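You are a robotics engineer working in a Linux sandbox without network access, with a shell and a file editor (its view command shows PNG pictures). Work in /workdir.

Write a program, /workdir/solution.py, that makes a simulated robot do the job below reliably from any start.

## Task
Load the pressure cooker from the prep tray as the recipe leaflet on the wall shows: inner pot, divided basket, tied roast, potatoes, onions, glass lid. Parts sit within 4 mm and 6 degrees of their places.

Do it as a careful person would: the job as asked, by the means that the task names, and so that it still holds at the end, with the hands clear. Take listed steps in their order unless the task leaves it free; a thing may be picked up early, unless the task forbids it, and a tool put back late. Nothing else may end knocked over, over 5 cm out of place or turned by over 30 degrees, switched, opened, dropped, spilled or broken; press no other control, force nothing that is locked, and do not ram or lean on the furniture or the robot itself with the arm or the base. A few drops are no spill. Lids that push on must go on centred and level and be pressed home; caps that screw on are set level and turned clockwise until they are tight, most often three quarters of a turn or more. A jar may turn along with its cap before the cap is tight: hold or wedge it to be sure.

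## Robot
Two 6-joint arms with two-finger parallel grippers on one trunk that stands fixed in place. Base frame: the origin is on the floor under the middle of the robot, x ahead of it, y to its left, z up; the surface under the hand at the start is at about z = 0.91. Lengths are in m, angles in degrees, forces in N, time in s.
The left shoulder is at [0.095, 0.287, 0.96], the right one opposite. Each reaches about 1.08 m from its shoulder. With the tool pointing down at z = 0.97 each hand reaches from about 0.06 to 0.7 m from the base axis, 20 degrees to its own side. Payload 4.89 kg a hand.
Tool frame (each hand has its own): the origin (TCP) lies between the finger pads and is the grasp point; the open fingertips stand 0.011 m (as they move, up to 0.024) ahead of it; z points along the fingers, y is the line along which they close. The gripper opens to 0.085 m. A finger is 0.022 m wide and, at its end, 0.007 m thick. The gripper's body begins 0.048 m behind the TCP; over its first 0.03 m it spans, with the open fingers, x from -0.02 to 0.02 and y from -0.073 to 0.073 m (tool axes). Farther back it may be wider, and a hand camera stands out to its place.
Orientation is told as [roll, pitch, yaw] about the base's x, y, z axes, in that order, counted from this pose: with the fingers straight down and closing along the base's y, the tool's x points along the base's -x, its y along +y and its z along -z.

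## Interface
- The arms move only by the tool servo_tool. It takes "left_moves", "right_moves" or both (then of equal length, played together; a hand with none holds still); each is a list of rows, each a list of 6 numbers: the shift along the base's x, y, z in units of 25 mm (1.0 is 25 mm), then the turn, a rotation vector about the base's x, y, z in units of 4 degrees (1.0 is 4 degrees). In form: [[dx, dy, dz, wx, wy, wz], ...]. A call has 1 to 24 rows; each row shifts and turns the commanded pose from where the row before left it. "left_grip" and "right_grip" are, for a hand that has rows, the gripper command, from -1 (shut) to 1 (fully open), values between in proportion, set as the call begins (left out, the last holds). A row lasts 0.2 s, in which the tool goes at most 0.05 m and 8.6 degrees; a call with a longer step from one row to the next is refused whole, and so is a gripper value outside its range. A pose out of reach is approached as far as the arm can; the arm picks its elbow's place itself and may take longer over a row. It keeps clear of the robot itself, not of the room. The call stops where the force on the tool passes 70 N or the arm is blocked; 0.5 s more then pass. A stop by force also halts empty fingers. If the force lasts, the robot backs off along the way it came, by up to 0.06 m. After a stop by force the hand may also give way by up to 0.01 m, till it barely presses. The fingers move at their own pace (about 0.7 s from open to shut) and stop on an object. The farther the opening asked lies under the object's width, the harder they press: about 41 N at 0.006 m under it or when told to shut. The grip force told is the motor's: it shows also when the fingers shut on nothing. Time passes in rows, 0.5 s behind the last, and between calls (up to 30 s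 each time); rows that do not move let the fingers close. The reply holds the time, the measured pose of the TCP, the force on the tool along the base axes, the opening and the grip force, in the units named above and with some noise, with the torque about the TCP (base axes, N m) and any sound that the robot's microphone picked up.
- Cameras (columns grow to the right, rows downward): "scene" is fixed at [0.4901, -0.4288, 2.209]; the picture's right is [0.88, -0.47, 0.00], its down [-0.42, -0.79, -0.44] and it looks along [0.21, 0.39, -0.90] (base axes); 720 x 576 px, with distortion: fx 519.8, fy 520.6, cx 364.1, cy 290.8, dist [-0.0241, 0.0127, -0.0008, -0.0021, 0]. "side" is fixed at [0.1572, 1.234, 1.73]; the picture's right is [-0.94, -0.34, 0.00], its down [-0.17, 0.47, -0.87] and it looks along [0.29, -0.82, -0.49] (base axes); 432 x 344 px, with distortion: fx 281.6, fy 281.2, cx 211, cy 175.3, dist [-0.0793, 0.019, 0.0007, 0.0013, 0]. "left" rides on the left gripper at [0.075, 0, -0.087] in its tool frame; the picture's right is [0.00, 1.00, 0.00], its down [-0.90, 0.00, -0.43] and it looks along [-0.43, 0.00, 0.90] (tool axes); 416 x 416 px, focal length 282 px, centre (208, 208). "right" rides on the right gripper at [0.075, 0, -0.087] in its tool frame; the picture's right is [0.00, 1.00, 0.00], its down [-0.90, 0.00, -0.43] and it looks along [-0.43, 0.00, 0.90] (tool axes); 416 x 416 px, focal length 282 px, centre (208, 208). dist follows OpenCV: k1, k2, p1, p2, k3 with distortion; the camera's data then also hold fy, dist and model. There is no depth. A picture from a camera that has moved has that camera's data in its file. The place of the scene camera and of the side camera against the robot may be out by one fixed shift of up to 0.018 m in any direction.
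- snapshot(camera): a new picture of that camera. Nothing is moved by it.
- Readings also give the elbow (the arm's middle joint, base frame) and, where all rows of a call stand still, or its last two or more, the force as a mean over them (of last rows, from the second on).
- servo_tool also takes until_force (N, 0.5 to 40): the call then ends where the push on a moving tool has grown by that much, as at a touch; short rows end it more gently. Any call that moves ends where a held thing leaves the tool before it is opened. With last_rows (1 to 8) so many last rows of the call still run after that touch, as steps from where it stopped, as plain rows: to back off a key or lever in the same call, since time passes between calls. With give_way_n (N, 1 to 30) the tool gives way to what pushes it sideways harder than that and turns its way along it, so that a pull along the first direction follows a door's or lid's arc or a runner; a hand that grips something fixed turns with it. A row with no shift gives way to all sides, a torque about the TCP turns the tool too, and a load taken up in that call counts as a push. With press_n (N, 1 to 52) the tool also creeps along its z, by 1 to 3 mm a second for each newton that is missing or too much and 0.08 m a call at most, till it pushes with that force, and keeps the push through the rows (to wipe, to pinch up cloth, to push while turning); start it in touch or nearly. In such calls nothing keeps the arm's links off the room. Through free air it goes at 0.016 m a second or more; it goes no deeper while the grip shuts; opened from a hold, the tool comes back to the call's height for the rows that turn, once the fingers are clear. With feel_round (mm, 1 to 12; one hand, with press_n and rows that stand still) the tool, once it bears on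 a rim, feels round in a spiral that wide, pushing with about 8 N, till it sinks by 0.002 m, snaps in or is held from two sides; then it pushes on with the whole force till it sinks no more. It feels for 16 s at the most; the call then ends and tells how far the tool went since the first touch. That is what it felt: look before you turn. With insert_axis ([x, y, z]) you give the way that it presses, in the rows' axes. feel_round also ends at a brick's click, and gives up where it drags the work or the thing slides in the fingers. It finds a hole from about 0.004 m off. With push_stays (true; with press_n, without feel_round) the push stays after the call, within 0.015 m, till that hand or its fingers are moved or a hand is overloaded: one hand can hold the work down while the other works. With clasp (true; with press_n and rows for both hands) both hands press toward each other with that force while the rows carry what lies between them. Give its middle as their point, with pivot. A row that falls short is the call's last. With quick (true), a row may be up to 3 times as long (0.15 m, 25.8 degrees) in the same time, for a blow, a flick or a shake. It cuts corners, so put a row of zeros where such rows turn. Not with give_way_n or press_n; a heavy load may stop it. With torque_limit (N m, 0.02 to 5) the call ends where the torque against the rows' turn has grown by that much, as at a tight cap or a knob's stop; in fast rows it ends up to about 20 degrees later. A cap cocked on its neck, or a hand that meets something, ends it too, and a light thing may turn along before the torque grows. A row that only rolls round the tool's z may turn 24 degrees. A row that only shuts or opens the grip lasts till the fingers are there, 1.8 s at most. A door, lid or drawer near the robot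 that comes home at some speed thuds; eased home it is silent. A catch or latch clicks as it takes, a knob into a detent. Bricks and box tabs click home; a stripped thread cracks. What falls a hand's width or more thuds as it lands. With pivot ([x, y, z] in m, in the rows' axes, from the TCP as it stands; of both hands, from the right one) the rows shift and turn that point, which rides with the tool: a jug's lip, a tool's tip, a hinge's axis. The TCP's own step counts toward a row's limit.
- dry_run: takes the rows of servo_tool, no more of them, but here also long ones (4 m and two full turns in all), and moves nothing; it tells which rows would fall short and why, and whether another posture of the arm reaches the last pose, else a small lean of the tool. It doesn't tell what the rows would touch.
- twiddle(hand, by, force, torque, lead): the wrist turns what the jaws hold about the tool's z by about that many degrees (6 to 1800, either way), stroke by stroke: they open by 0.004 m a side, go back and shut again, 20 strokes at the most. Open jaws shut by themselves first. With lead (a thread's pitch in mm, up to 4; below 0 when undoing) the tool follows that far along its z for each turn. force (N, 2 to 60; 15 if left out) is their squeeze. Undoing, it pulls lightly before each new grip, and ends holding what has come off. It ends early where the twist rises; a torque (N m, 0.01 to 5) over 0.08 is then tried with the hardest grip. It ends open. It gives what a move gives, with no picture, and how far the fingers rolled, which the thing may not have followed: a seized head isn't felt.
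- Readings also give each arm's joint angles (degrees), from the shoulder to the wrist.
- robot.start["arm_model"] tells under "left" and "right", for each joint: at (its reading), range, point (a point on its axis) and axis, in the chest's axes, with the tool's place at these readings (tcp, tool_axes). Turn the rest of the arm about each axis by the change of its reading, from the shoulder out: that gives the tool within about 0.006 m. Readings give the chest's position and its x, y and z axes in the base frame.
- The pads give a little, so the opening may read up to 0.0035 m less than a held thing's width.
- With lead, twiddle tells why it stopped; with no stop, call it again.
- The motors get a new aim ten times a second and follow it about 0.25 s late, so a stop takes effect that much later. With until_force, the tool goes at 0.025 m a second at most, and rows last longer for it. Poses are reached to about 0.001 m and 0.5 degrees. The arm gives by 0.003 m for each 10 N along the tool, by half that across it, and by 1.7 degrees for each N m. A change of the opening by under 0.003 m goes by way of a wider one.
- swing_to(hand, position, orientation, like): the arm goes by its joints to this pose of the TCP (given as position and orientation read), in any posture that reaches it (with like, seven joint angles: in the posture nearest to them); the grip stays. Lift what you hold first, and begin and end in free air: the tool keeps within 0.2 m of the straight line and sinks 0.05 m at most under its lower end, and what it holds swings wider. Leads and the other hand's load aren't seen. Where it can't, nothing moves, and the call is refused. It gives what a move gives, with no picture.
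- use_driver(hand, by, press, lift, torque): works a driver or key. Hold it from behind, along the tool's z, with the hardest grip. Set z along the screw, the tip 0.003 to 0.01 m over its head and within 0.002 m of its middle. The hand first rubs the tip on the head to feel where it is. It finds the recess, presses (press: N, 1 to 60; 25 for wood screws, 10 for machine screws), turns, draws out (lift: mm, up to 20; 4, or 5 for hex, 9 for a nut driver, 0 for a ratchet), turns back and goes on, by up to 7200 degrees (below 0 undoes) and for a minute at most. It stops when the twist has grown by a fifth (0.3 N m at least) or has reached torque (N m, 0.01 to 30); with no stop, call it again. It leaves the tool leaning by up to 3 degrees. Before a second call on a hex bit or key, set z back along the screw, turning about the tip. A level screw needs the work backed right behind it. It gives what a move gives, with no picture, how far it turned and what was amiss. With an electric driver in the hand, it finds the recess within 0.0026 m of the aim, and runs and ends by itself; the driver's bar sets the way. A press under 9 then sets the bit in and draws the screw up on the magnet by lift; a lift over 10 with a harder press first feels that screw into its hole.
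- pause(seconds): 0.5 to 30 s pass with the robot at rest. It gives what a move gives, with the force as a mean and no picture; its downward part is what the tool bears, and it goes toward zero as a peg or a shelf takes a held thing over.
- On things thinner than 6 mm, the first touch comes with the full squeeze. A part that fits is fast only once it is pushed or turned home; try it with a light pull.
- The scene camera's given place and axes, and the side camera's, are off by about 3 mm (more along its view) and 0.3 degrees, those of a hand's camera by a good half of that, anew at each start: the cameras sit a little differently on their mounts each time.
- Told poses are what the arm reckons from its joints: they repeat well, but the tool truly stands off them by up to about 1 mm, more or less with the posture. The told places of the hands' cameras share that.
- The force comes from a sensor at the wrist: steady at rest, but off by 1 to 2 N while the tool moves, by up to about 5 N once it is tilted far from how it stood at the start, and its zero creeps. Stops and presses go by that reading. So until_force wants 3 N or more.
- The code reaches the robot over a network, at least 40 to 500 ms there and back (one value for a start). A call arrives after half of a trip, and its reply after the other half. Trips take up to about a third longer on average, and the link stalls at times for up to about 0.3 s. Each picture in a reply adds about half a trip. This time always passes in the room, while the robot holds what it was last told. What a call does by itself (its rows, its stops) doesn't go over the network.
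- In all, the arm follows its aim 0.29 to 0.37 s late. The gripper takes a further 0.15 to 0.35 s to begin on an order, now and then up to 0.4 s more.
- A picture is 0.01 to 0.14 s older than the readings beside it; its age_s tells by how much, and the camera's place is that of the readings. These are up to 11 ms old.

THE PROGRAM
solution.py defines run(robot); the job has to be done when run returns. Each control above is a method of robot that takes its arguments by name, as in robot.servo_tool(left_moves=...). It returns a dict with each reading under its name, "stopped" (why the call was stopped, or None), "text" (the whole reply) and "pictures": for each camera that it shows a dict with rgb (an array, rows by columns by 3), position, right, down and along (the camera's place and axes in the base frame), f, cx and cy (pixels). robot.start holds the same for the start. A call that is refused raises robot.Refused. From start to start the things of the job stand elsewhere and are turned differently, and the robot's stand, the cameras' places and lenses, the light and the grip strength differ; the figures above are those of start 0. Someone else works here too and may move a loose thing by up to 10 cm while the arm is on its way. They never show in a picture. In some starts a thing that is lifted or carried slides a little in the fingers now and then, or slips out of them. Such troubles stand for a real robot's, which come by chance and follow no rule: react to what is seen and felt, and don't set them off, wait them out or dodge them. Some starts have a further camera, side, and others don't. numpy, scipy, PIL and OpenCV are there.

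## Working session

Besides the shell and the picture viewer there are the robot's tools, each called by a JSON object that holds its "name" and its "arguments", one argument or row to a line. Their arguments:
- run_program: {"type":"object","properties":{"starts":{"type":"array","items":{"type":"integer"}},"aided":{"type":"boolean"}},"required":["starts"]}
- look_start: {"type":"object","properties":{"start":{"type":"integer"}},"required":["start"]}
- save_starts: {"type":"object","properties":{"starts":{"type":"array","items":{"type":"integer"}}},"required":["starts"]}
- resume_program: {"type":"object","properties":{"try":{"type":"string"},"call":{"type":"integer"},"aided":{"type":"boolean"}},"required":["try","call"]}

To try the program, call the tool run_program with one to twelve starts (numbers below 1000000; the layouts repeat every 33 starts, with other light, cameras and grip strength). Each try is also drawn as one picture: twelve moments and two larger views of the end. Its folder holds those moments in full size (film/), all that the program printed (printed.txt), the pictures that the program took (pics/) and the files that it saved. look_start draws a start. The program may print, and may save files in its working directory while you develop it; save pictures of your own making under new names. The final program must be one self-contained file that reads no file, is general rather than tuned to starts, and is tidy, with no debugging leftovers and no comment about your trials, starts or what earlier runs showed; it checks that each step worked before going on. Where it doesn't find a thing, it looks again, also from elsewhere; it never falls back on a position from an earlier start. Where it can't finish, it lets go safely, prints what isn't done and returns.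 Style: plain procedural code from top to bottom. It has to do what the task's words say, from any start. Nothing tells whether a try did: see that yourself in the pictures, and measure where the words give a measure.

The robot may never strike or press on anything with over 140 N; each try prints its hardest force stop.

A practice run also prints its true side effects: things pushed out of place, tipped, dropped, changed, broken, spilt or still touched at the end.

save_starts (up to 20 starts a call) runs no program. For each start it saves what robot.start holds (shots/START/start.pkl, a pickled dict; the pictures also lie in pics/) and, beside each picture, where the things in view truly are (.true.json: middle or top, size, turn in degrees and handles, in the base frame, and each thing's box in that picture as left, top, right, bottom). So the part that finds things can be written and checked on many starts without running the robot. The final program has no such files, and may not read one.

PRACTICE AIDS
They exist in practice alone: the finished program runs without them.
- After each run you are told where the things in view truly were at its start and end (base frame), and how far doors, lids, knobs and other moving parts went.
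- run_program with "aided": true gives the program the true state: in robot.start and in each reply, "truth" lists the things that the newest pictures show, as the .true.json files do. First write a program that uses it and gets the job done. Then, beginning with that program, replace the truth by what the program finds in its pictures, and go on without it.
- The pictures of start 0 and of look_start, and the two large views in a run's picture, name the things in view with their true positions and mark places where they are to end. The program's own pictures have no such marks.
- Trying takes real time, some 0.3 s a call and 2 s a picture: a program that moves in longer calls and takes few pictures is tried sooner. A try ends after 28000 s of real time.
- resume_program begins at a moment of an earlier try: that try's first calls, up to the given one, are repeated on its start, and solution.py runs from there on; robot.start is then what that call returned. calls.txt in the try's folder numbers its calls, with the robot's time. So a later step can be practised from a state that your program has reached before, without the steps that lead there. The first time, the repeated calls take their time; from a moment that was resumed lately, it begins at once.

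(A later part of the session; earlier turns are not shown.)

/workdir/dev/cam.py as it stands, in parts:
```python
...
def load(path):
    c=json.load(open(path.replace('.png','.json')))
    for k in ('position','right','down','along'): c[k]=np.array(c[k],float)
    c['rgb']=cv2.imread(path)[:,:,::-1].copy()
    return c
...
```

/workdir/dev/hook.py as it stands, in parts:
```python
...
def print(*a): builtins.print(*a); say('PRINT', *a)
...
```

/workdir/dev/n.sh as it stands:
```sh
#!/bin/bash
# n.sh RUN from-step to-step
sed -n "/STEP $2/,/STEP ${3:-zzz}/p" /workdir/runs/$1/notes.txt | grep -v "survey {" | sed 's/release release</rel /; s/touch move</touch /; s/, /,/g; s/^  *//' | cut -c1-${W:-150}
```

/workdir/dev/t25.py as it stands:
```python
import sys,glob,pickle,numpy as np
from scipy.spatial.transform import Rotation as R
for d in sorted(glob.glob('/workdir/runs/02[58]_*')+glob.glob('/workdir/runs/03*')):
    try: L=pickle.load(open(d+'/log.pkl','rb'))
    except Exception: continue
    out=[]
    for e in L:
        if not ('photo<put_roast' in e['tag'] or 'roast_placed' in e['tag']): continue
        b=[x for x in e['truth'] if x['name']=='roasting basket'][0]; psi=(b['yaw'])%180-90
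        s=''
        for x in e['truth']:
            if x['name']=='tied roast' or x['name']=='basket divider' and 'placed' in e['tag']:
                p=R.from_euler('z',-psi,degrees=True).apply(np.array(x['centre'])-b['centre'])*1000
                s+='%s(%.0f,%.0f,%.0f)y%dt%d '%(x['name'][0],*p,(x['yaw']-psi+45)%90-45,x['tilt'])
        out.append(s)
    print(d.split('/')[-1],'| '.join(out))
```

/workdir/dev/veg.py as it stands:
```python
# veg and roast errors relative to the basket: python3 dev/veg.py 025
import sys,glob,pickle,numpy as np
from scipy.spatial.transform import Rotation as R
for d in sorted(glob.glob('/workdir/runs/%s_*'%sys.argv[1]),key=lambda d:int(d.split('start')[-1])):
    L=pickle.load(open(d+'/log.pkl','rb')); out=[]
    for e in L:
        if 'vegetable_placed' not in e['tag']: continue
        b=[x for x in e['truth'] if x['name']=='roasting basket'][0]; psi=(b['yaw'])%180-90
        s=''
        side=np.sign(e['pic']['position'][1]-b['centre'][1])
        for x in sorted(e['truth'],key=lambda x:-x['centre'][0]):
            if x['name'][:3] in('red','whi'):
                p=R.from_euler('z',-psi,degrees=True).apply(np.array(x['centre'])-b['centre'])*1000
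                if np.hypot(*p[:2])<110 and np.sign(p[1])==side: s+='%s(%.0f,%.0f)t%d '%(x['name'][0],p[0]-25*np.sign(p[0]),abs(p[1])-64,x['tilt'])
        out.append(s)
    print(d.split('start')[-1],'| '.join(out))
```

{"name": "run_program", "arguments": {
  "starts": [38,45,46,44,69,71,75,80],
  "aided": true
}}

```text
start 38: the program ran to its end; ended at 1027 s after 405 calls; force stops 0; side effects: none; picture: runs/034_start38/film.png
truly, at the start (base frame, m): inner pot middle [0.48, 0.715, 0.992], turned -82.0 degrees; roasting basket middle [0.465, 0.345, 0.979], turned -90.0 degrees; basket divider middle [0.465, 0.205, 0.955], turned -90.0 degrees; basket divider middle [0.465, 0.16, 0.955], turned -90.0 degrees; tied roast middle [0.465, 0.087, 0.942], turned 2.0 degrees; red potato middle [0.42, 0.003, 0.935], turned -90.0 degrees; white onion middle [0.51, 0.003, 0.936], turned -90.0 degrees; red potato middle [0.453, -0.185, 0.931], turned 40.0 degrees; white onion middle [0.458, -0.077, 0.936], turned -81.0 degrees; glass lid middle [0.755, 0.656, 0.935], turned -90.0 degrees; plus key middle [0.607, 0.321, 1.068], slid to -0.0 (shut 0.0, open 0.002); minus key middle [0.61, 0.409, 1.068], slid to -0.0 (shut 0.0, open 0.002); prep tray middle [0.465, 0.175, 0.921], turned -90.0 degrees; rice paddle middle [0.618, -0.063, 0.915], turned -87.0 degrees; steam key middle [0.607, 0.329, 1.022], slid to -0.0 (shut 0.0, open 0.002); meat key middle [0.608, 0.365, 1.022], slid to -0.0 (shut 0.0, open 0.002)
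truly, at the end (base frame, m): inner pot middle [0.764, 0.36, 1.078], turned -90.0 degrees; roasting basket middle [0.764, 0.361, 1.065], turned -89.0 degrees; basket divider middle [0.764, 0.396, 1.055], turned -89.0 degrees; basket divider middle [0.764, 0.327, 1.055], turned -89.0 degrees; tied roast middle [0.764, 0.361, 1.042], turned -1.0 degrees; red potato middle [0.79, 0.298, 1.035], turned -165.0 degrees; white onion middle [0.788, 0.424, 1.036], turned -1.0 degrees; red potato middle [0.738, 0.297, 1.035], turned -68.0 degrees; white onion middle [0.739, 0.425, 1.036], turned 40.0 degrees; glass lid middle [0.764, 0.36, 1.179], turned -90.0 degrees; rice key middle [0.61, 0.401, 1.022], slid to -0.0 (shut 0.0, open 0.002); meat key middle [0.608, 0.365, 1.022], slid to -0.0 (shut 0.0, open 0.002); steam key middle [0.607, 0.329, 1.022], slid to -0.0 (shut 0.0, open 0.002); sear key middle [0.61, 0.401, 0.993], slid to -0.0 (shut 0.0, open 0.002); slow key middle [0.608, 0.365, 0.993], slid to -0.0 (shut 0.0, open 0.002); warm key middle [0.607, 0.329, 0.993], slid to -0.0 (shut 0.0, open 0.002)
truly, parts that move: plus key slides from 0 (shut) to 2 (open) mm: -0 at the start, -0 to -0 on the way, -0 at the end; minus key slides from 0 (shut) to 2 (open) mm: -0 at the start, -0 to -0 on the way, -0 at the end; steam key slides from 0 (shut) to 2 (open) mm: -0 at the start, -0 to -0 on the way, -0 at the end; meat key slides from 0 (shut) to 2 (open) mm: -0 at the start, -0 to -0 on the way, -0 at the end; rice key slides from 0 (shut) to 2 (open) mm: -0 at the start, -0 to -0 on the way, -0 at the end; warm key slides from 0 (shut) to 2 (open) mm: -0 at the start, -0 to -0 on the way, -0 at the end; sear key slides from 0 (shut) to 2 (open) mm: -0 at the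 start, -0 to -0 on the way, -0 at the end; pot sensor slides from 0 (shut) to 4 (open) mm: -0 at the start, -0 to -0 on the way, -0 at the end
inner pot: the pot has slid in the fingers as far as its lip
inner pot: not seen in its place
inner pot: the pot catches on the cooker
inner pot: not seen in its place
The cooker is loaded.

start 45: the program ran to its end; ended at 905 s after 421 calls; force stops 0; side effects: none; picture: runs/034_start45/film.png
truly, at the start (base frame, m): inner pot middle [0.525, 0.743, 0.992], turned 89.0 degrees; roasting basket middle [0.472, 0.423, 0.979], turned 175.0 degrees; basket divider middle [0.515, 0.255, 0.955], turned -90.0 degrees; basket divider middle [0.515, 0.21, 0.955], turned -90.0 degrees; tied roast middle [0.515, 0.137, 0.942], turned 2.0 degrees; red potato middle [0.47, 0.053, 0.935], turned -90.0 degrees; white onion middle [0.568, -0.144, 0.932], turned 63.0 degrees; red potato middle [0.486, -0.101, 0.931], turned -116.0 degrees; white onion middle [0.56, -0.015, 0.936], turned -20.0 degrees; glass lid middle [0.805, 0.706, 0.935], turned -90.0 degrees; rice paddle middle [0.668, -0.013, 0.915], turned -87.0 degrees; plus key middle [0.657, 0.371, 1.068], slid to -0.0 (shut 0.0, open 0.002); prep tray middle [0.515, 0.225, 0.921], turned -90.0 degrees; minus key middle [0.66, 0.459, 1.068], slid to -0.0 (shut 0.0, open 0.002); steam key middle [0.657, 0.379, 1.022], slid to -0.0 (shut 0.0, open 0.002)
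truly, at the end (base frame, m): inner pot middle [0.816, 0.41, 1.078], turned 89.0 degrees; roasting basket middle [0.817, 0.409, 1.065], turned 89.0 degrees; basket divider middle [0.815, 0.375, 1.055], turned -91.0 degrees; basket divider middle [0.816, 0.445, 1.055], turned -91.0 degrees; tied roast middle [0.813, 0.409, 1.042], turned -2.0 degrees; red potato middle [0.841, 0.344, 1.035], turned -165.0 degrees; white onion middle [0.793, 0.476, 1.036], turned 179.0 degrees; red potato middle [0.79, 0.346, 1.035], turned 132.0 degrees; white onion middle [0.844, 0.473, 1.036], turned 54.0 degrees; glass lid middle [0.816, 0.41, 1.179], turned -91.0 degrees; minus key middle [0.66, 0.459, 1.068], slid to -0.0 (shut 0.0, open 0.002); plus key middle [0.657, 0.371, 1.068], slid to -0.0 (shut 0.0, open 0.002)
truly, parts that move: plus key slides from 0 (shut) to 2 (open) mm: -0 at the start, -0 to -0 on the way, -0 at the end; minus key slides from 0 (shut) to 2 (open) mm: -0 at the start, -0 to -0 on the way, -0 at the end; steam key slides from 0 (shut) to 2 (open) mm: -0 at the start, -0 to -0 on the way, -0 at the end; meat key slides from 0 (shut) to 2 (open) mm: -0 at the start, -0 to -0 on the way, -0 at the end; rice key slides from 0 (shut) to 2 (open) mm: -0 at the start, -0 to -0 on the way, -0 at the end; sear key slides from 0 (shut) to 2 (open) mm: -0 at the start, -0 to -0 on the way, -0 at the end; slow key slides from 0 (shut) to 2 (open) mm: -0 at the start, -0 to -0 on the way, -0 at the end; pot sensor slides from 0 (shut) to 4 (open) mm: -0 at the start, -0 to 4 on the way, 4 at the end
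inner pot: the pot has slid in the fingers as far as its lip
inner pot: not seen in its place
The cooker is loaded.

start 46: the program ran to its end; ended at 817 s after 366 calls; force stops 0; side effects: none; picture: runs/034_start46/film.png
truly, at the start (base frame, m): inner pot middle [0.48, 0.745, 0.992], turned 173.0 degrees; roasting basket middle [0.475, 0.469, 0.977], turned 94.0 degrees; basket divider middle [0.465, 0.255, 0.955], turned -90.0 degrees; basket divider middle [0.465, 0.21, 0.955], turned -90.0 degrees; tied roast middle [0.465, 0.137, 0.942], turned 2.0 degrees; red potato middle [0.42, 0.053, 0.935], turned -90.0 degrees; white onion middle [0.51, 0.053, 0.936], turned -90.0 degrees; red potato middle [0.387, -0.117, 0.932], turned 107.0 degrees; white onion middle [0.515, -0.106, 0.932], turned 2.0 degrees; glass lid middle [0.755, 0.706, 0.935], turned -90.0 degrees; plus key middle [0.607, 0.371, 1.068], slid to -0.0 (shut 0.0, open 0.002); minus key middle [0.61, 0.459, 1.068], slid to -0.0 (shut 0.0, open 0.002); meat key middle [0.608, 0.415, 1.022], slid to -0.0 (shut 0.0, open 0.002); steam key middle [0.607, 0.379, 1.022], slid to -0.0 (shut 0.0, open 0.002); rice key middle [0.61, 0.451, 1.022], slid to -0.0 (shut 0.0, open 0.002); rice paddle middle [0.618, -0.013, 0.915], turned -87.0 degrees
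truly, at the end (base frame, m): inner pot middle [0.765, 0.41, 1.078], turned 161.0 degrees; roasting basket middle [0.765, 0.412, 1.065], turned 89.0 degrees; basket divider middle [0.765, 0.447, 1.055], turned -91.0 degrees; basket divider middle [0.764, 0.378, 1.055], turned -91.0 degrees; tied roast middle [0.764, 0.413, 1.042], turned -3.0 degrees; red potato middle [0.789, 0.348, 1.035], turned -165.0 degrees; white onion middle [0.792, 0.475, 1.036], turned -4.0 degrees; red potato middle [0.737, 0.349, 1.036], turned 8.0 degrees; white onion middle [0.74, 0.477, 1.036], turned 131.0 degrees; glass lid middle [0.765, 0.41, 1.179], turned -91.0 degrees; rice key middle [0.609, 0.451, 1.022], slid to -0.0 (shut 0.0, open 0.002); meat key middle [0.608, 0.415, 1.022], slid to -0.0 (shut 0.0, open 0.002); steam key middle [0.607, 0.379, 1.022], slid to -0.0 (shut 0.0, open 0.002); sear key middle [0.609, 0.451, 0.993], slid to -0.0 (shut 0.0, open 0.002); slow key middle [0.608, 0.415, 0.993], slid to -0.0 (shut 0.0, open 0.002); warm key middle [0.607, 0.379, 0.993], slid to -0.0 (shut 0.0, open 0.002)
truly, parts that move: plus key slides from 0 (shut) to 2 (open) mm: -0 at the start, -0 to -0 on the way, -0 at the end; minus key slides from 0 (shut) to 2 (open) mm: -0 at the start, -0 to -0 on the way, -0 at the end; meat key slides from 0 (shut) to 2 (open) mm: -0 at the start, -0 to -0 on the way, -0 at the end; steam key slides from 0 (shut) to 2 (open) mm: -0 at the start, -0 to -0 on the way, -0 at the end; rice key slides from 0 (shut) to 2 (open) mm: -0 at the start, -0 to -0 on the way, -0 at the end; slow key slides from 0 (shut) to 2 (open) mm: -0 at the start, -0 to -0 on the way, -0 at the end; sear key slides from 0 (shut) to 2 (open) mm: -0 at the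 start, -0 to -0 on the way, -0 at the end; pot sensor slides from 0 (shut) to 4 (open) mm: -0 at the start, -0 to -0 on the way, -0 at the end
The cooker is loaded.

start 44: the program ran to its end; ended at 874 s after 374 calls; force stops 0; side effects: none; picture: runs/034_start44/film.png
truly, at the start (base frame, m): inner pot middle [0.403, 0.846, 0.992], turned 1.0 degrees; roasting basket middle [0.367, 0.458, 0.979], turned 12.0 degrees; basket divider middle [0.399, 0.276, 0.955], turned -91.0 degrees; basket divider middle [0.398, 0.231, 0.955], turned -91.0 degrees; tied roast middle [0.397, 0.158, 0.942], turned 1.0 degrees; red potato middle [0.351, 0.075, 0.935], turned -91.0 degrees; white onion middle [0.441, 0.074, 0.936], turned -91.0 degrees; red potato middle [0.341, -0.012, 0.935], turned -133.0 degrees; white onion middle [0.487, -0.137, 0.932], turned -2.0 degrees; glass lid middle [0.704, 0.706, 0.935], turned -90.0 degrees; beef roast middle [0.679, -0.244, 0.94]; side plate middle [0.68, -0.25, 0.92], turned -90.0 degrees; plus key middle [0.557, 0.372, 1.068], slid to -0.0 (shut 0.0, open 0.002); onion middle [0.695, -0.44, 0.953], turned -90.0 degrees; minus key middle [0.56, 0.459, 1.068], slid to -0.0 (shut 0.0, open 0.002); carrot middle [0.572, -0.485, 0.933], turned -93.0 degrees
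truly, at the end (base frame, m): inner pot middle [0.716, 0.41, 1.078], turned -1.0 degrees; roasting basket middle [0.717, 0.41, 1.065], turned 89.0 degrees; basket divider middle [0.716, 0.376, 1.055], turned -91.0 degrees; basket divider middle [0.718, 0.445, 1.055], turned -91.0 degrees; tied roast middle [0.717, 0.412, 1.042], turned -2.0 degrees; red potato middle [0.743, 0.346, 1.035], turned 164.0 degrees; white onion middle [0.744, 0.473, 1.036], turned -15.0 degrees; red potato middle [0.69, 0.346, 1.035], turned 111.0 degrees; white onion middle [0.691, 0.476, 1.036], turned 109.0 degrees; glass lid middle [0.716, 0.41, 1.179], turned -91.0 degrees; cancel key middle [0.559, 0.441, 0.961], slid to -0.0 (shut 0.0, open 0.002)
truly, parts that move: plus key slides from 0 (shut) to 2 (open) mm: -0 at the start, -0 to -0 on the way, -0 at the end; minus key slides from 0 (shut) to 2 (open) mm: -0 at the start, -0 to -0 on the way, -0 at the end; steam key slides from 0 (shut) to 2 (open) mm: -0 at the start, -0 to -0 on the way, -0 at the end; meat key slides from 0 (shut) to 2 (open) mm: -0 at the start, -0 to -0 on the way, -0 at the end; rice key slides from 0 (shut) to 2 (open) mm: -0 at the start, -0 to -0 on the way, -0 at the end; warm key slides from 0 (shut) to 2 (open) mm: -0 at the start, -0 to -0 on the way, -0 at the end; box near outer flap turns from 0 (shut) to 150 (open) degrees: 6.4 at the start, 6.4 to 6.4 on the way, 6.4 at the end; sear key slides from 0 (shut) to 2 (open) mm: -0 at the start, -0 to -0 on the way, -0 at the end
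first onion: the onion is no longer where it was seen
The cooker is loaded.

start 69: the program ran to its end; ended at 1054 s after 456 calls; force stops 0; side effects: none; picture: runs/034_start69/film.png
truly, at the start (base frame, m): inner pot middle [0.48, 0.415, 0.992], turned -82.0 degrees; roasting basket middle [0.418, 0.085, 0.979], turned 24.0 degrees; basket divider middle [0.45, -0.064, 0.955], turned -90.0 degrees; basket divider middle [0.45, -0.109, 0.955], turned -90.0 degrees; tied roast middle [0.45, -0.182, 0.942], turned 2.0 degrees; red potato middle [0.405, -0.266, 0.935], turned -90.0 degrees; white onion middle [0.495, -0.265, 0.936], turned -90.0 degrees; red potato middle [0.524, -0.476, 0.931], turned -32.0 degrees; white onion middle [0.495, -0.333, 0.936], turned -20.0 degrees; glass lid middle [0.754, 0.356, 0.935], turned -90.0 degrees; minus key middle [0.61, 0.109, 1.068], slid to -0.0 (shut 0.0, open 0.002); rice key middle [0.61, 0.101, 1.022], slid to -0.0 (shut 0.0, open 0.002); meat key middle [0.608, 0.065, 1.022], slid to -0.0 (shut 0.0, open 0.002); steam key middle [0.607, 0.029, 1.022], slid to -0.0 (shut 0.0, open 0.002); sear key middle [0.61, 0.101, 0.993], slid to -0.0 (shut 0.0, open 0.002); slow key middle [0.608, 0.065, 0.993], slid to -0.0 (shut 0.0, open 0.002)
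truly, at the end (base frame, m): inner pot middle [0.766, 0.06, 1.078], turned -92.0 degrees; roasting basket middle [0.767, 0.06, 1.065], turned 87.0 degrees; basket divider middle [0.767, 0.025, 1.055], turned -93.0 degrees; basket divider middle [0.769, 0.095, 1.055], turned -93.0 degrees; tied roast middle [0.767, 0.06, 1.042], turned -6.0 degrees; red potato middle [0.79, -0.006, 1.035], turned -169.0 degrees; white onion middle [0.744, 0.125, 1.036], turned 20.0 degrees; red potato middle [0.737, -0.004, 1.035], turned -150.0 degrees; white onion middle [0.795, 0.123, 1.036], turned 115.0 degrees; glass lid middle [0.766, 0.06, 1.179], turned -93.0 degrees; box front inner flap middle [0.788, 0.688, 1.255], turned to -0.0 degrees (shut 0.0, open 150.0); box near outer flap middle [0.84, 0.555, 1.27], turned to 6.4 degrees (shut 0.0, open 150.0)
truly, parts that move: minus key slides from 0 (shut) to 2 (open) mm: -0 at the start, -0 to -0 on the way, -0 at the end; rice key slides from 0 (shut) to 2 (open) mm: -0 at the start, -0 to -0 on the way, -0 at the end; meat key slides from 0 (shut) to 2 (open) mm: -0 at the start, -0 to -0 on the way, -0 at the end; steam key slides from 0 (shut) to 2 (open) mm: -0 at the start, -0 to -0 on the way, -0 at the end; sear key slides from 0 (shut) to 2 (open) mm: -0 at the start, -0 to -0 on the way, -0 at the end; slow key slides from 0 (shut) to 2 (open) mm: -0 at the start, -0 to -0 on the way, -0 at the end; box front inner flap turns from 0 (shut) to 150 (open) degrees: -0 at the start, -0 to -0 on the way, -0 at the end; box near outer flap turns from 0 (shut) to 150 (open) degrees: 6.4 at the start, 6.4 to 6.4 on the way, 6.4 at the end
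The cooker is loaded.

start 71: the program ran to its end; ended at 948 s after 385 calls; force stops 0; side effects: none; picture: runs/034_start71/film.png
truly, at the start (base frame, m): inner pot middle [0.48, 0.715, 0.992], turned -82.0 degrees; roasting basket middle [0.465, 0.345, 0.979], turned -90.0 degrees; basket divider middle [0.465, 0.205, 0.955], turned -90.0 degrees; basket divider middle [0.465, 0.16, 0.955], turned -90.0 degrees; tied roast middle [0.465, 0.087, 0.942], turned 2.0 degrees; red potato middle [0.42, 0.003, 0.935], turned -90.0 degrees; white onion middle [0.51, 0.003, 0.936], turned -90.0 degrees; red potato middle [0.453, -0.185, 0.931], turned 40.0 degrees; white onion middle [0.458, -0.077, 0.936], turned -81.0 degrees; glass lid middle [0.755, 0.656, 0.935], turned -90.0 degrees; plus key middle [0.607, 0.321, 1.068], slid to -0.0 (shut 0.0, open 0.002); minus key middle [0.61, 0.409, 1.068], slid to -0.0 (shut 0.0, open 0.002); meat key middle [0.608, 0.365, 1.022], slid to -0.0 (shut 0.0, open 0.002); steam key middle [0.607, 0.329, 1.022], slid to -0.0 (shut 0.0, open 0.002); rice key middle [0.61, 0.401, 1.022], slid to -0.0 (shut 0.0, open 0.002); slow key middle [0.608, 0.365, 0.993], slid to -0.0 (shut 0.0, open 0.002)
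truly, at the end (base frame, m): inner pot middle [0.767, 0.36, 1.078], turned -91.0 degrees; roasting basket middle [0.767, 0.359, 1.065], turned -91.0 degrees; basket divider middle [0.768, 0.394, 1.055], turned -91.0 degrees; basket divider middle [0.766, 0.323, 1.055], turned -91.0 degrees; tied roast middle [0.767, 0.358, 1.042], turned -4.0 degrees; red potato middle [0.79, 0.294, 1.035], turned -167.0 degrees; white onion middle [0.794, 0.423, 1.036], turned -15.0 degrees; red potato middle [0.739, 0.293, 1.035], turned -69.0 degrees; white onion middle [0.743, 0.423, 1.036], turned 35.0 degrees; glass lid middle [0.767, 0.36, 1.179], turned -92.0 degrees
truly, parts that move: plus key slides from 0 (shut) to 2 (open) mm: -0 at the start, -0 to -0 on the way, -0 at the end; minus key slides from 0 (shut) to 2 (open) mm: -0 at the start, -0 to -0 on the way, -0 at the end; meat key slides from 0 (shut) to 2 (open) mm: -0 at the start, -0 to -0 on the way, -0 at the end; steam key slides from 0 (shut) to 2 (open) mm: -0 at the start, -0 to -0 on the way, -0 at the end; rice key slides from 0 (shut) to 2 (open) mm: -0 at the start, -0 to -0 on the way, -0 at the end; slow key slides from 0 (shut) to 2 (open) mm: -0 at the start, -0 to -0 on the way, -0 at the end; sear key slides from 0 (shut) to 2 (open) mm: -0 at the start, -0 to -0 on the way, -0 at the end; pot sensor slides from 0 (shut) to 4 (open) mm: -0 at the start, -0 to 4 on the way, 4 at the end
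second potato: the potato is no longer where it was seen
second potato: the arm does not reach there
second potato: the arm does not reach there
The cooker is loaded.

start 75: the program ran to its end; ended at 940 s after 466 calls; force stops 0; side effects: none; picture: runs/034_start75/film.png
truly, at the start (base frame, m): inner pot middle [0.48, 0.815, 0.992], turned -82.0 degrees; roasting basket middle [0.412, 0.493, 0.979], turned 102.0 degrees; basket divider middle [0.453, 0.312, 0.955], turned -89.0 degrees; basket divider middle [0.454, 0.267, 0.955], turned -89.0 degrees; tied roast middle [0.456, 0.194, 0.942], turned 3.0 degrees; red potato middle [0.413, 0.109, 0.935], turned -89.0 degrees; white onion middle [0.503, 0.111, 0.936], turned -89.0 degrees; red potato middle [0.515, -0.078, 0.931], turned -176.0 degrees; white onion middle [0.521, 0.023, 0.936], turned -107.0 degrees; glass lid middle [0.755, 0.756, 0.935], turned -90.0 degrees; plus key middle [0.607, 0.421, 1.068], slid to -0.0 (shut 0.0, open 0.002); minus key middle [0.61, 0.509, 1.068], slid to -0.0 (shut 0.0, open 0.002); meat key middle [0.608, 0.465, 1.022], slid to -0.0 (shut 0.0, open 0.002); steam key middle [0.607, 0.429, 1.022], slid to -0.0 (shut 0.0, open 0.002); rice key middle [0.61, 0.501, 1.022], slid to -0.0 (shut 0.0, open 0.002); slow key middle [0.608, 0.465, 0.993], slid to -0.0 (shut 0.0, open 0.002)
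truly, at the end (base frame, m): inner pot middle [0.761, 0.46, 1.078], turned -93.0 degrees; roasting basket middle [0.76, 0.461, 1.065], turned 87.0 degrees; basket divider middle [0.757, 0.425, 1.055], turned -93.0 degrees; basket divider middle [0.762, 0.495, 1.055], turned -93.0 degrees; tied roast middle [0.759, 0.459, 1.042], turned -5.0 degrees; red potato middle [0.781, 0.395, 1.035], turned -171.0 degrees; white onion middle [0.788, 0.523, 1.036], turned -11.0 degrees; red potato middle [0.731, 0.397, 1.035], turned 69.0 degrees; white onion middle [0.737, 0.526, 1.036], turned 6.0 degrees; glass lid middle [0.761, 0.46, 1.181], turned -95.0 degrees; cancel key middle [0.609, 0.491, 0.961], slid to -0.0 (shut 0.0, open 0.002); start key middle [0.607, 0.439, 0.961], slid to -0.0 (shut 0.0, open 0.002)
truly, parts that move: plus key slides from 0 (shut) to 2 (open) mm: -0 at the start, -0 to -0 on the way, -0 at the end; minus key slides from 0 (shut) to 2 (open) mm: -0 at the start, -0 to -0 on the way, -0 at the end; meat key slides from 0 (shut) to 2 (open) mm: -0 at the start, -0 to -0 on the way, -0 at the end; steam key slides from 0 (shut) to 2 (open) mm: -0 at the start, -0 to -0 on the way, -0 at the end; rice key slides from 0 (shut) to 2 (open) mm: -0 at the start, -0 to -0 on the way, -0 at the end; slow key slides from 0 (shut) to 2 (open) mm: -0 at the start, -0 to -0 on the way, -0 at the end; warm key slides from 0 (shut) to 2 (open) mm: -0 at the start, -0 to -0 on the way, -0 at the end; sear key slides from 0 (shut) to 2 (open) mm: -0 at the start, -0 to -0 on the way, -0 at the end
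lid: the lid is no longer where it was seen
lid: the lid is no longer where it was seen
lid: the lid is no longer where it was seen
lid: the lid is no longer where it was seen
lid: the lid is no longer where it was seen
lid: the lid is no longer where it was seen
lid: the lid is no longer where it was seen
lid: the lid is no longer where it was seen
Not done: lid

start 80: the program ran to its end; ended at 1002 s after 419 calls; force stops 0; side effects: none; picture: runs/034_start80/film.png
truly, at the start (base frame, m): inner pot middle [0.53, 0.465, 0.992], turned -82.0 degrees; roasting basket middle [0.499, 0.156, 0.979], turned 73.0 degrees; basket divider middle [0.515, -0.045, 0.955], turned -90.0 degrees; basket divider middle [0.515, -0.09, 0.955], turned -90.0 degrees; tied roast middle [0.515, -0.163, 0.942], turned 2.0 degrees; red potato middle [0.47, -0.247, 0.935], turned -90.0 degrees; white onion middle [0.56, -0.247, 0.936], turned -90.0 degrees; red potato middle [0.555, -0.42, 0.931], turned 157.0 degrees; white onion middle [0.56, -0.315, 0.936], turned -20.0 degrees; glass lid middle [0.804, 0.406, 0.935], turned -90.0 degrees; minus key middle [0.66, 0.159, 1.068], slid to -0.0 (shut 0.0, open 0.002); plus key middle [0.657, 0.071, 1.068], slid to -0.0 (shut 0.0, open 0.002); rice key middle [0.66, 0.151, 1.022], slid to -0.0 (shut 0.0, open 0.002); meat key middle [0.658, 0.115, 1.022], slid to -0.0 (shut 0.0, open 0.002); steam key middle [0.657, 0.079, 1.022], slid to -0.0 (shut 0.0, open 0.002); sear key middle [0.66, 0.151, 0.993], slid to -0.0 (shut 0.0, open 0.002)
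truly, at the end (base frame, m): inner pot middle [0.816, 0.11, 1.078], turned -92.0 degrees; roasting basket middle [0.814, 0.11, 1.065], turned 88.0 degrees; basket divider middle [0.812, 0.075, 1.055], turned -91.0 degrees; basket divider middle [0.817, 0.145, 1.055], turned -92.0 degrees; tied roast middle [0.815, 0.11, 1.042], turned -4.0 degrees; red potato middle [0.837, 0.044, 1.035], turned -167.0 degrees; white onion middle [0.789, 0.174, 1.036], turned 23.0 degrees; red potato middle [0.788, 0.047, 1.035], turned 51.0 degrees; white onion middle [0.842, 0.174, 1.036], turned 118.0 degrees; glass lid middle [0.816, 0.109, 1.179], turned -92.0 degrees
truly, parts that move: minus key slides from 0 (shut) to 2 (open) mm: -0 at the start, -0 to -0 on the way, -0 at the end; plus key slides from 0 (shut) to 2 (open) mm: -0 at the start, -0 to -0 on the way, -0 at the end; rice key slides from 0 (shut) to 2 (open) mm: -0 at the start, -0 to -0 on the way, -0 at the end; meat key slides from 0 (shut) to 2 (open) mm: -0 at the start, -0 to -0 on the way, -0 at the end; steam key slides from 0 (shut) to 2 (open) mm: -0 at the start, -0 to -0 on the way, -0 at the end; sear key slides from 0 (shut) to 2 (open) mm: -0 at the start, -0 to -0 on the way, -0 at the end; box front inner flap turns from 0 (shut) to 150 (open) degrees: -0 at the start, -0 to -0 on the way, -0 at the end; box near outer flap turns from 0 (shut) to 150 (open) degrees: 6.4 at the start, 6.4 to 6.4 on the way, 6.4 at the end
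basket: the basket catches on the pot
basket: not seen in its place
The cooker is loaded.
```

```bash
cd /workdir && cp dev/sol.py dev/sol_034.py && python3 dev/res.py 034; W=170 dev/n.sh 034_start75 lid | head -50
```

```text
38 pot(-1,0)f2 bask(-1,1)y3 div(-2,1)y3 div(0,2)y3 roast(-1,1) p(2,3) p(0,0) o(-4,1)! o(-3,0) lid(-1,0)y2 | slides 5 stirs 1 
44 pot(1,0)f1 bask(2,0) div(2,1) div(2,0) roast(2,2) p(5,1)! p(2,-1) o(2,0) o(-1,1) lid(1,0) | slides 4 stirs 1 
45 pot(1,0)f1 bask(2,-1) div(1,0) div(0,0) roast(-2,-1) p(3,-1) p(2,-1) o(1,1) o(2,0) lid(1,0) | slides 5 stirs 0 
46 pot(0,0)f1 bask(0,2) div(-1,2) div(0,3) roast(-1,3) p(1,3) p(-1,2) o(0,2) o(-2,2) lid(0,0) | slides 5 stirs 1 
69 pot(1,0)f0 bask(2,0) div(3,0) div(3,0) roast(2,0)y-4 p(2,-1) p(-1,-1) o(2,0) o(3,0) lid(1,0) | slides 7 stirs 1 
71 pot(2,0)f1 bask(2,-1) div(2,-1) div(2,-2) roast(2,-2)y-2 p(2,-1) p(1,-4)! o(2,0) o(1,-2) lid(2,0) | slides 6 stirs 1 
75 pot(-4,0)f-1 bask(-5,1)! div(-7,0)! div(-4,0)! roast(-6,-1)y-3t36! p(-7,0)! p(-7,0)! o(-4,0)! o(-5,1)! lid(-4,0,z2)y-3t1! | slides 8 stirs 2 
80 pot(1,0)f0 bask(-1,0) div(-2,0) div(1,0) roast(0,0)y-2 p(-1,-1) p(0,0) o(-3,-1) o(0,1) lid(1,-1) | slides 3 stirs 1 
#365 STEP lid t778
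#367 pot_placed<basket_placed<put_lid inner pot score 1.53 err [-1.5,0.3,-0.0] TRUE [1.0,0.0,1078.0] y-92 t0
#371 see_basket<basket_placed<put_lid basket score 1.24 err [-0.5,-0.2,0.0] yaw 0.4 TRUE [-1.0,1.0,1065.0] y88 t0
#374 close left lid score 1.10 err [-1.3,-0.7,-0.5] TRUE [-10.0,296.0,935.0] y-90 t0
vent -1
#377 grasp<take_lid<put_lid lid score 1.00 last 1.07 err [-0.1,0.4,-0.5] TRUE [-10.0,296.0,935.0] y-90 t0
#380 shut t801 p[-17.4,293.3,961.5] o[0.0,-25.2,25.4] F[-2.5,0.0,5.5] w0.0449 g30 
#387 touch lower<seat_lid t819 p[-11.2,7.1,1222.1] o[-0.2,-25.3,24.3] F[0.0,0.5,-1.7] w0.0440 g28 
#388 touch lower<seat_lid t820 p[-11.4,6.6,1222.1] o[-0.2,-25.3,24.2] F[-0.5,0.6,-0.5] w0.0440 g29 
press 8 t825 p[-6.7,-2.4,1221.6] o[-0.3,-25.1,24.3] F[0.7,1.1,3.4] w0.0440 g29 
press 48 t836 p[-7.6,-2.7,1220.8] o[-0.1,-25.1,23.9] F[0.8,1.2,3.5] w0.0440 g28 
press 8 t841 p[-7.2,-3.3,1221.1] o[-0.1,-25.2,28.5] F[0.3,1.0,3.7] w0.0440 g28 
press 48 t852 p[-8.0,-2.2,1216.8] o[0.2,-25.0,28.9] F[-1.9,1.5,2.9] w0.0440 g29 
#398 rel seat_lid<put_lid t852 p[-8.0,-2.2,1216.8] o[0.2,-25.0,28.9] F[-1.9,1.5,2.9] w0.0440 g29 
#404 lid_placed lid score 1.10 err [0.4,-0.0,-2.0] TRUE [-4.0,0.0,1181.0] y-95 t1
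#407 grasp<take_lid<lid_placed lid score 0.79 last 0.56 err [-1.3,-0.0,-2.0] TRUE [-4.0,0.0,1181.0] y-95 t1
PRINT lid: the lid is no longer where it was seen
#407 rel let_go t865 p[-36.6,-15.1,1268.5] o[0.2,-25.2,25.0] F[0.5,0.4,1.2] w0.0651 g0 
#412 lid_placed lid score 1.07 err [0.5,-0.0,-2.0] TRUE [-4.0,0.0,1181.0] y-95 t1
#415 grasp<take_lid<lid_placed lid score 0.81 last 0.60 err [-0.5,-0.4,-2.0] TRUE [-4.0,0.0,1181.0] y-95 t1
PRINT lid: the lid is no longer where it was seen
#415 rel let_go t875 p[-36.5,-15.0,1268.8] o[0.1,-24.8,25.2] F[-0.2,0.2,0.5] w0.0651 g0 
#420 lid_placed lid score 1.09 err [0.1,0.1,-2.0] TRUE [-4.0,0.0,1181.0] y-95 t1
#423 grasp<take_lid<lid_placed lid score 0.81 last 0.56 err [-1.3,-0.0,-2.0] TRUE [-4.0,0.0,1181.0] y-95 t1
PRINT lid: the lid is no longer where it was seen
#423 rel let_go t885 p[-37.0,-16.2,1269.0] o[0.0,-25.1,24.7] F[0.4,1.0,1.0] w0.0651 g0 
#428 lid_placed lid score 1.08 err [-0.0,0.1,-2.0] TRUE [-4.0,0.0,1181.0] y-95 t1
#431 grasp<take_lid<lid_placed lid score 0.81 last 0.60 err [-1.4,0.1,-2.0] TRUE [-4.0,0.0,1181.0] y-95 t1
PRINT lid: the lid is no longer where it was seen
#431 rel let_go t894 p[-37.3,-15.2,1268.6] o[0.4,-24.9,24.6] F[-0.2,0.7,1.1] w0.0651 g0 
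#436 lid_placed lid score 1.14 err [-0.0,0.3,-2.0] TRUE [-4.0,0.0,1181.0] y-95 t1
#439 grasp<take_lid<lid_placed lid score 0.78 last 0.56 err [-1.4,0.3,-2.0] TRUE [-4.0,0.0,1181.0] y-95 t1
PRINT lid: the lid is no longer where it was seen
#439 rel let_go t904 p[-38.1,-15.3,1268.3] o[-0.5,-25.3,25.1] F[0.4,0.3,0.8] w0.0651 g0 
#444 lid_placed lid score 1.10 err [0.3,0.3,-2.0] TRUE [-4.0,0.0,1181.0] y-95 t1
#447 grasp<take_lid<lid_placed lid score 0.79 last 0.62 err [-0.1,-0.5,-2.0] TRUE [-4.0,0.0,1181.0] y-95 t1
PRINT lid: the lid is no longer where it was seen
#447 rel let_go t914 p[-37.9,-15.0,1268.7] o[0.2,-25.1,25.1] F[0.5,0.4,0.3] w0.0651 g0 
#452 lid_placed lid score 1.12 err [-0.1,-0.0,-2.0] TRUE [-4.0,0.0,1181.0] y-95 t1
#455 grasp<take_lid<lid_placed lid score 0.81 last 0.63 err [0.1,-0.3,-2.0] TRUE [-4.0,0.0,1181.0] y-95 t1
PRINT lid: the lid is no longer where it was seen
#455 rel let_go t924 p[-37.5,-15.5,1268.8] o[0.0,-24.6,25.1] F[0.0,0.6,0.8] w0.0651 g0 
#460 lid_placed lid score 1.13 err [-0.3,0.3,-2.0] TRUE [-4.0,0.0,1181.0] y-95 t1
#463 grasp<take_lid<lid_placed lid score 0.79 last 0.56 err [-1.4,0.1,-2.0] TRUE [-4.0,0.0,1181.0] y-95 t1
PRINT lid: the lid is no longer where it was seen
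#463 rel let_go t934 p[-37.3,-15.9,1268.5] o[0.1,-25.0,24.9] F[0.3,0.1,0.3] w0.0651 g0 
PRINT Not done: lid
```

```bash
cd /workdir && W=170 dev/n.sh 034_start38 'inner pot' basket | head -40; echo; W=170 dev/n.sh 034_start71 'second potato' 'first onion' | head -20; echo;  W=170 dev/n.sh 034_start80 'basket' 'left div' | head -14
```

```text
#16 STEP inner pot t52
#18 close left inner pot score 1.29 err [0.2,0.1,-0.0] TRUE [-285.0,355.0,992.0] y-82 t0
#22 grasp<put_pot inner pot score 1.08 last 0.51 err [0.6,-0.2,-0.0] TRUE [-285.0,355.0,992.0] y-82 t0
#25 shut t74 p[-393.9,354.4,1047.8] o[-10.6,0.3,90.1] F[1.9,-0.1,0.0] w0.0097 g28 
#26 put_pot inner pot score 0.12 err [0.1,-3.1,-1.0] TRUE [-285.0,357.0,993.0] y-81 t0
PRINT inner pot: the pot has slid in the fingers as far as its lip
#30 touch lower<let_go t89 p[-395.0,355.4,1053.5] o[-12.6,0.3,89.9] F[1.6,-0.1,-5.7] w0.0120 g27 
#31 touch lower<let_go t90 p[-395.2,355.5,1053.5] o[-12.7,0.3,89.9] F[0.4,0.5,-5.4] w0.0120 g27 
#31 rel let_go t90 p[-395.2,355.5,1053.5] o[-12.7,0.3,89.9] F[0.4,0.5,-5.4] w0.0120 g27 
#37 pot_placed inner pot score 0.48 err [291.1,-360.2,86.0] TRUE [-286.0,357.0,992.0] y-81 t0
PRINT inner pot: not seen in its place
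#39 close left inner pot score 1.28 err [0.2,0.5,-0.0] TRUE [-286.0,357.0,992.0] y-81 t0
#44 grasp<put_pot inner pot score 1.10 last 0.52 err [0.3,0.2,-0.0] TRUE [-286.0,357.0,992.0] y-81 t0
#47 shut t128 p[-394.8,357.3,1049.0] o[-10.6,-0.1,90.4] F[-0.4,-0.4,0.1] w0.0097 g30 
#48 put_pot inner pot score 0.12 err [0.2,-0.8,-0.0] TRUE [-286.0,358.0,992.0] y-81 t0
#54 touch lower<put_pot t158 p[-107.9,22.9,1304.9] o[-11.3,-0.2,79.2] F[1.2,1.5,-8.6] w0.0125 g29 
#55 touch lower<put_pot t160 p[-108.4,22.3,1303.0] o[-11.5,-0.1,78.6] F[0.8,-0.5,-4.6] w0.0125 g30 
#56 touch lower<put_pot t161 p[-108.7,22.4,1303.1] o[-11.4,-0.1,78.6] F[0.8,0.8,-4.7] w0.0125 g30 
PRINT inner pot: the pot catches on the cooker
#61 touch lower<let_go t179 p[-395.2,356.8,1081.8] o[-12.3,-0.1,89.9] F[1.2,0.6,-6.5] w0.0125 g30 
#62 touch lower<let_go t180 p[-395.1,357.8,1079.7] o[-12.9,-0.2,89.9] F[1.6,0.7,-6.3] w0.0125 g30 
#63 touch lower<let_go t182 p[-396.0,356.7,1079.0] o[-13.1,-0.1,90.0] F[0.7,0.8,-7.1] w0.0125 g30 
#63 rel let_go t182 p[-396.0,356.7,1079.0] o[-13.1,-0.1,90.0] F[0.7,0.8,-7.1] w0.0125 g30 
#69 pot_placed inner pot score 0.47 err [303.1,-358.8,86.0] TRUE [-298.0,356.0,992.0] y-81 t0
PRINT inner pot: not seen in its place
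#71 close left inner pot score 1.29 err [0.3,0.3,-0.0] TRUE [-298.0,356.0,992.0] y-81 t0
#76 grasp<put_pot inner pot score 1.09 last 0.58 err [0.3,-0.3,-0.0] TRUE [-298.0,356.0,992.0] y-81 t0
#79 shut t220 p[-407.4,355.4,1048.6] o[-10.7,-0.1,89.8] F[0.7,0.6,-0.1] w0.0097 g28 
#80 put_pot inner pot score 0.11 err [0.6,-3.3,-0.0] TRUE [-299.0,356.0,992.0] y-81 t0
#87 touch put_pot t257 p[-105.7,24.0,1174.6] o[-11.5,0.4,79.3] F[1.5,0.6,-3.5] w0.0099 g28 
#95 rel put_pot t272 p[-105.8,23.7,1177.7] o[-11.5,-0.2,78.9] F[0.5,0.6,3.0] w0.0496 g0 
#101 pot_placed inner pot score 1.54 err [0.4,0.4,-0.0] TRUE [-1.0,-3.0,1078.0] y-95 t0
#108 rel slide<pot_placed t300 p[-109.6,21.5,1178.7] o[-0.1,-0.1,79.0] F[-1.8,-0.6,0.3] w0.0136 g30 
#114 pot_placed inner pot score 1.59 err [-0.2,0.1,-0.0] TRUE [2.0,6.0,1078.0] y-92 t0
#121 rel slide<pot_placed t327 p[-109.5,21.6,1179.0] o[-0.3,0.0,79.2] F[-0.4,2.5,-1.0] w0.0136 g30 
#127 pot_placed inner pot score 1.56 err [0.4,0.8,-0.0] TRUE [0.0,0.0,1078.0] y-92 t0
#127 STEP basket t339

#196 STEP second potato t484
#200 close left potato score 0.96 err [-2.8,0.0,3.0] TRUE [-312.0,-545.0,931.0] y40 t0
yaw 0
#203 grasp<put_vegetable potato score 0.48 last -0.00 err [59.2,-7.0,3.0] TRUE [-374.0,-538.0,931.0] y40 t0
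PRINT second potato: the potato is no longer where it was seen
#203 rel let_go t498 p[-329.1,-545.0,1011.5] o[0.0,-13.1,-0.1] F[-0.2,-0.2,1.0] w0.0623 g0 
#210 close left potato score 0.96 err [-2.6,-0.4,3.0] TRUE [-374.0,-538.0,931.0] y40 t0
yaw -15
#213 grasp<put_vegetable potato score 0.86 last 0.81 err [-2.8,0.2,3.0] TRUE [-374.0,-538.0,931.0] y40 t0
#216 shut t522 p[-377.2,-538.0,951.8] o[0.2,-12.9,-15.2] F[-0.3,0.2,0.5] w0.0449 g44 
#222 rel put_vegetable t545 p[-26.4,-65.1,1068.1] o[-0.1,-12.8,-114.5] F[-0.2,0.3,0.0] w0.0449 g44 
#231 see_basket<see_vegetables<vegetable_placed basket score 0.96 err [-0.4,-1.1,0.0] yaw 0.2 TRUE [1.0,-1.0,1065.0] y-92 t0
#231 veg potato score 1.19 rel [24.0,-63.8] err [-0.4,-0.6,0.0] TRUE [23.0,-66.0,1035.0] y-167 t0
#231 veg potato score 1.02 rel [-25.1,-66.8] err [-0.7,-0.1,0.0] TRUE [-26.0,-68.0,1035.0] y-63 t0
#240 rel slide<vegetable_placed t588 p[-26.1,-65.8,1068.4] o[0.0,-12.8,-114.9] F[1.0,-3.0,18.4] w0.0368 g21 
PRINT second potato: the arm does not reach there
#242 rel let_go t593 p[-27.4,-64.1,1099.2] o[-0.4,-13.3,-114.7] F[0.3,0.2,0.1] w0.0453 g0 
#250 see_basket<see_vegetables<vegetable_placed basket score 1.02 err [-0.1,-0.8,0.0] yaw 0.2 TRUE [1.0,-1.0,1065.0] y-92 t0
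#250 veg potato score 1.17 rel [24.0,-64.2] err [-0.2,-0.7,0.0] TRUE [23.0,-66.0,1035.0] y-167 t0
#250 veg potato score 1.01 rel [-25.2,-66.5] err [-0.5,-0.5,0.0] TRUE [-26.0,-67.0,1035.0] y-68 t0

#46 STEP basket t132
#49 close left basket score 0.97 err [-0.9,-0.1,-1.0] yaw -0.3 TRUE [-316.0,46.0,979.0] y73 t0
#52 grasp<put_basket basket score 0.91 last 0.82 err [-0.8,-0.1,-1.0] yaw -0.3 TRUE [-316.0,46.0,979.0] y73 t0
#55 shut t151 p[-402.4,72.7,1055.0] o[0.0,-0.1,72.9] F[0.4,0.3,1.1] w0.0080 g40 
#60 touch lower<put_basket t166 p[-106.5,11.3,1299.1] o[-7.1,2.3,86.9] F[0.3,-0.1,-1.8] w0.0084 g40 
#61 touch lower<put_basket t167 p[-106.2,11.4,1299.0] o[-6.9,2.2,86.8] F[0.2,-0.8,0.3] w0.0084 g40 
PRINT basket: the basket catches on the pot
#65 touch lower<let_go t183 p[-402.8,72.5,1088.3] o[-0.1,-0.1,72.5] F[0.3,0.1,0.0] w0.0000 g31 
#66 touch lower<let_go t185 p[-402.2,72.3,1067.4] o[-0.1,-0.1,72.5] F[0.1,0.7,1.5] w0.0000 g32 
#67 touch lower<let_go t186 p[-402.4,72.6,1067.4] o[-0.1,-0.1,72.5] F[0.4,0.8,1.5] w0.0000 g32 
#67 rel let_go t186 p[-402.4,72.6,1067.4] o[-0.1,-0.1,72.5] F[0.4,0.8,1.5] w0.0000 g32 
#73 pot_placed<basket_placed inner pot score 1.16 err [-0.9,0.8,-0.0] TRUE [2.0,-1.0,1078.0] y-94 t0
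#77 see_basket<basket_placed basket score 0.60 err [309.5,-44.7,86.0] yaw 13.9 TRUE [-321.0,46.0,979.0] y72 t0
PRINT basket: not seen in its place
```

```bash
cd /workdir && python3 dev/t25.py | grep 034; W=170 dev/n.sh 034_start75 roast 'first potato'; python3 dev/veg.py 034; python3 - <<'E'
import pickle
for s in (38,46,45):
    L=pickle.load(open(f'/workdir/runs/034_start{s}/log.pkl','rb'))
    print(s,[(e['call'],x['now']) for e in L for x in e['truth'] if x['name']=='pot sensor'][-5:])
E
```

```text
034_start38 t(0,0,83)y1t0 | b(0,35,-10)y0t0 b(-1,-34,-10)y0t0 t(-1,-0,-23)y-2t0 
034_start44 t(-0,1,85)y1t0 | b(0,-35,-10)y0t0 b(1,35,-10)y0t0 t(-0,1,-23)y-2t0 | b(0,-34,-10)y0t0 b(1,35,-10)y0t0 t(-0,2,-23)y-1t0 
034_start45 t(1,1,83)y0t3 | b(0,-35,-10)y1t0 b(-1,36,-10)y0t0 t(-2,5,-23)y0t0 | b(-1,-34,-10)y0t0 b(-1,36,-10)y0t0 t(-3,2,-23)y-2t0 | b(-1,-34,-10)y0t0 b(-1,36,-10)y0t0 t(-3,-0,-23)y0t0 
034_start46 t(1,0,85)y0t0 | b(-0,34,-10)y0t0 b(-1,-35,-10)y0t0 t(-1,-0,-23)y-3t0 
034_start69 t(1,0,85)y1t1 | b(2,-36,-10)y0t0 b(0,34,-10)y0t0 t(0,0,-23)y-3t0 
034_start71 t(1,-1,85)y0t0 | b(1,35,-10)y1t0 b(0,-35,-10)y0t0 t(1,-1,-23)y-2t0 
034_start75 t(0,0,81)y0t5 | b(-0,-36,-10)y0t0 b(0,35,-10)y0t0 t(0,-5,-22)y0t25 | b(-1,-36,-10)y0t0 b(-1,35,-10)y0t0 t(-1,-5,-23)y0t36 | b(-1,-36,-10)y0t0 b(-0,34,-10)y0t0 t(-1,-1,-23)y-1t36 
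034_start80 t(1,1,84)y0t5 | b(-0,-35,-10)y0t0 b(2,34,-10)y0t0 t(1,-1,-23)y-2t0 
#176 STEP roast t374
#179 close left roast score 0.89 err [-1.4,-0.2,0.0] yaw -0.4 TRUE [-309.0,-266.0,942.0] y3 t0
#181 grasp<put_roast roast score 0.81 last 0.76 err [-1.1,-0.3,0.0] yaw -0.1 TRUE [-309.0,-266.0,942.0] y3 t0
#188 shut t393 p[-309.8,-266.6,953.0] o[-0.5,-0.2,2.8] F[0.1,-0.6,2.9] w0.0557 g16 
#194 put_roast roast score 0.50 err [0.5,0.0,-2.2] yaw -0.3 TRUE [0.0,0.0,1146.0] y-1 t5
#195 rel put_roast t412 p[0.0,-0.2,1116.9] o[0.2,0.1,-0.8] F[0.0,-1.1,-3.4] w0.0557 g16 
#203 see_basket<roast_placed basket score 1.21 err [-0.3,-0.1,0.0] yaw 0.1 TRUE [-1.0,0.0,1065.0] y89 t0
#203 roast_placed roast score 0.56 err [1.6,4.8,-1.0] yaw 0.1 TRUE [-1.0,-5.0,1043.0] y-1 t25
#203 roast_placed roast score 0.70 err [1.0,-1.0,-1.0] yaw 4.5 TRUE [-1.0,-5.0,1043.0] y-1 t25
#211 rel slide<roast_placed t438 p[40.9,-0.9,1084.8] o[0.0,-0.2,-0.9] F[0.0,-2.3,7.4] w0.0385 g4 
#219 see_basket<roast_placed basket score 1.16 err [-1.3,0.1,0.0] yaw 0.0 TRUE [0.0,0.0,1065.0] y89 t0
#219 roast_placed roast score 0.57 err [0.0,5.1,0.0] yaw 0.0 TRUE [-1.0,-5.0,1042.0] y-1 t36
#219 roast_placed roast score 0.70 err [0.0,2.2,0.0] yaw 5.1 TRUE [-1.0,-5.0,1042.0] y-1 t36
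#227 rel slide<roast_placed t465 p[-37.3,1.3,1084.3] o[-0.1,-0.1,-1.5] F[1.4,-2.7,4.9] w0.0367 g2 
#235 see_basket<roast_placed basket score 1.26 err [-0.4,-0.1,0.0] yaw 0.0 TRUE [-1.0,1.0,1065.0] y88 t0
#235 roast_placed roast score 0.65 err [0.4,0.9,0.0] yaw 1.0 TRUE [-2.0,0.0,1042.0] y-3 t36
#235 roast_placed roast score 0.71 err [0.4,0.1,0.0] yaw 4.4 TRUE [-2.0,0.0,1042.0] y-3 t36
#235 STEP first potato t479
38 r(-2,-2)t0 | r(1,-2)t0 r(3,2)t0 | r(1,-2)t0 r(-2,-1)t0 | r(-1,-0)t0 r(-2,-1)t0 | w(-0,-2)t0 | w(-0,-2)t0 w(-0,1)t0 
44 r(-1,0)t0 | r(0,0)t0 r(1,1)t0 | r(2,0)t0 r(-1,-0)t0 | w(-2,1)t0 | w(1,-0)t0 | w(2,-0)t0 w(-1,2)t0 
45 r(-1,0)t0 | r(0,0)t0 r(-1,3)t0 | r(1,1)t0 r(-1,-0)t0 | w(-0,1)t0 | w(1,1)t0 w(-0,2)t0 
46 r(-2,0)t0 | r(-1,0)t0 r(-5,-1)t126 | r(-1,0)t0 r(-2,-0)t126 | w(-1,-1)t0 | w(-1,-1)t0 w(-3,-5)t0 | w(1,-1)t0 w(-0,0)t0 
69 r(-1,1)t0 | r(1,1)t0 | r(1,1)t0 r(-4,2)t0 | r(1,1)t0 r(-2,1)t0 | w(-0,-1)t0 | w(-0,-1)t0 w(-1,-1)t0 
71 r(-1,0)t0 | r(-1,0)t0 r(0,4)t0 | r(-1,0)t0 r(0,3)t0 | r(0,0)t0 r(-1,3)t0 | w(-0,-1)t0 | w(-0,-1)t0 w(2,0)t0 | w(1,-1)t0 w(-0,-1)t0 | w(1,1)t0 w(-0,-1)t0 
75 r(-1,0)t0 | r(-1,0)t0 r(-2,2)t0 | r(-1,0)t0 r(0,1)t0 | w(-0,-0)t0 | w(-0,-0)t0 w(-0,1)t0 | w(-0,-0)t0 w(-1,-1)t0 
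80 r(-1,1)t0 | r(-1,2)t0 r(1,0)t0 | w(2,-1)t0 | w(2,0)t0 | w(2,0)t0 w(2,1)t0 | w(2,0)t0 w(-1,-1)t0 
38 [(16, -0.0), (37, -0.0), (69, -0.0)]
46 [(16, -0.0)]
45 [(383, 0.004), (386, 0.004), (406, 0.004), (409, 0.004), (420, 0.004)]
```

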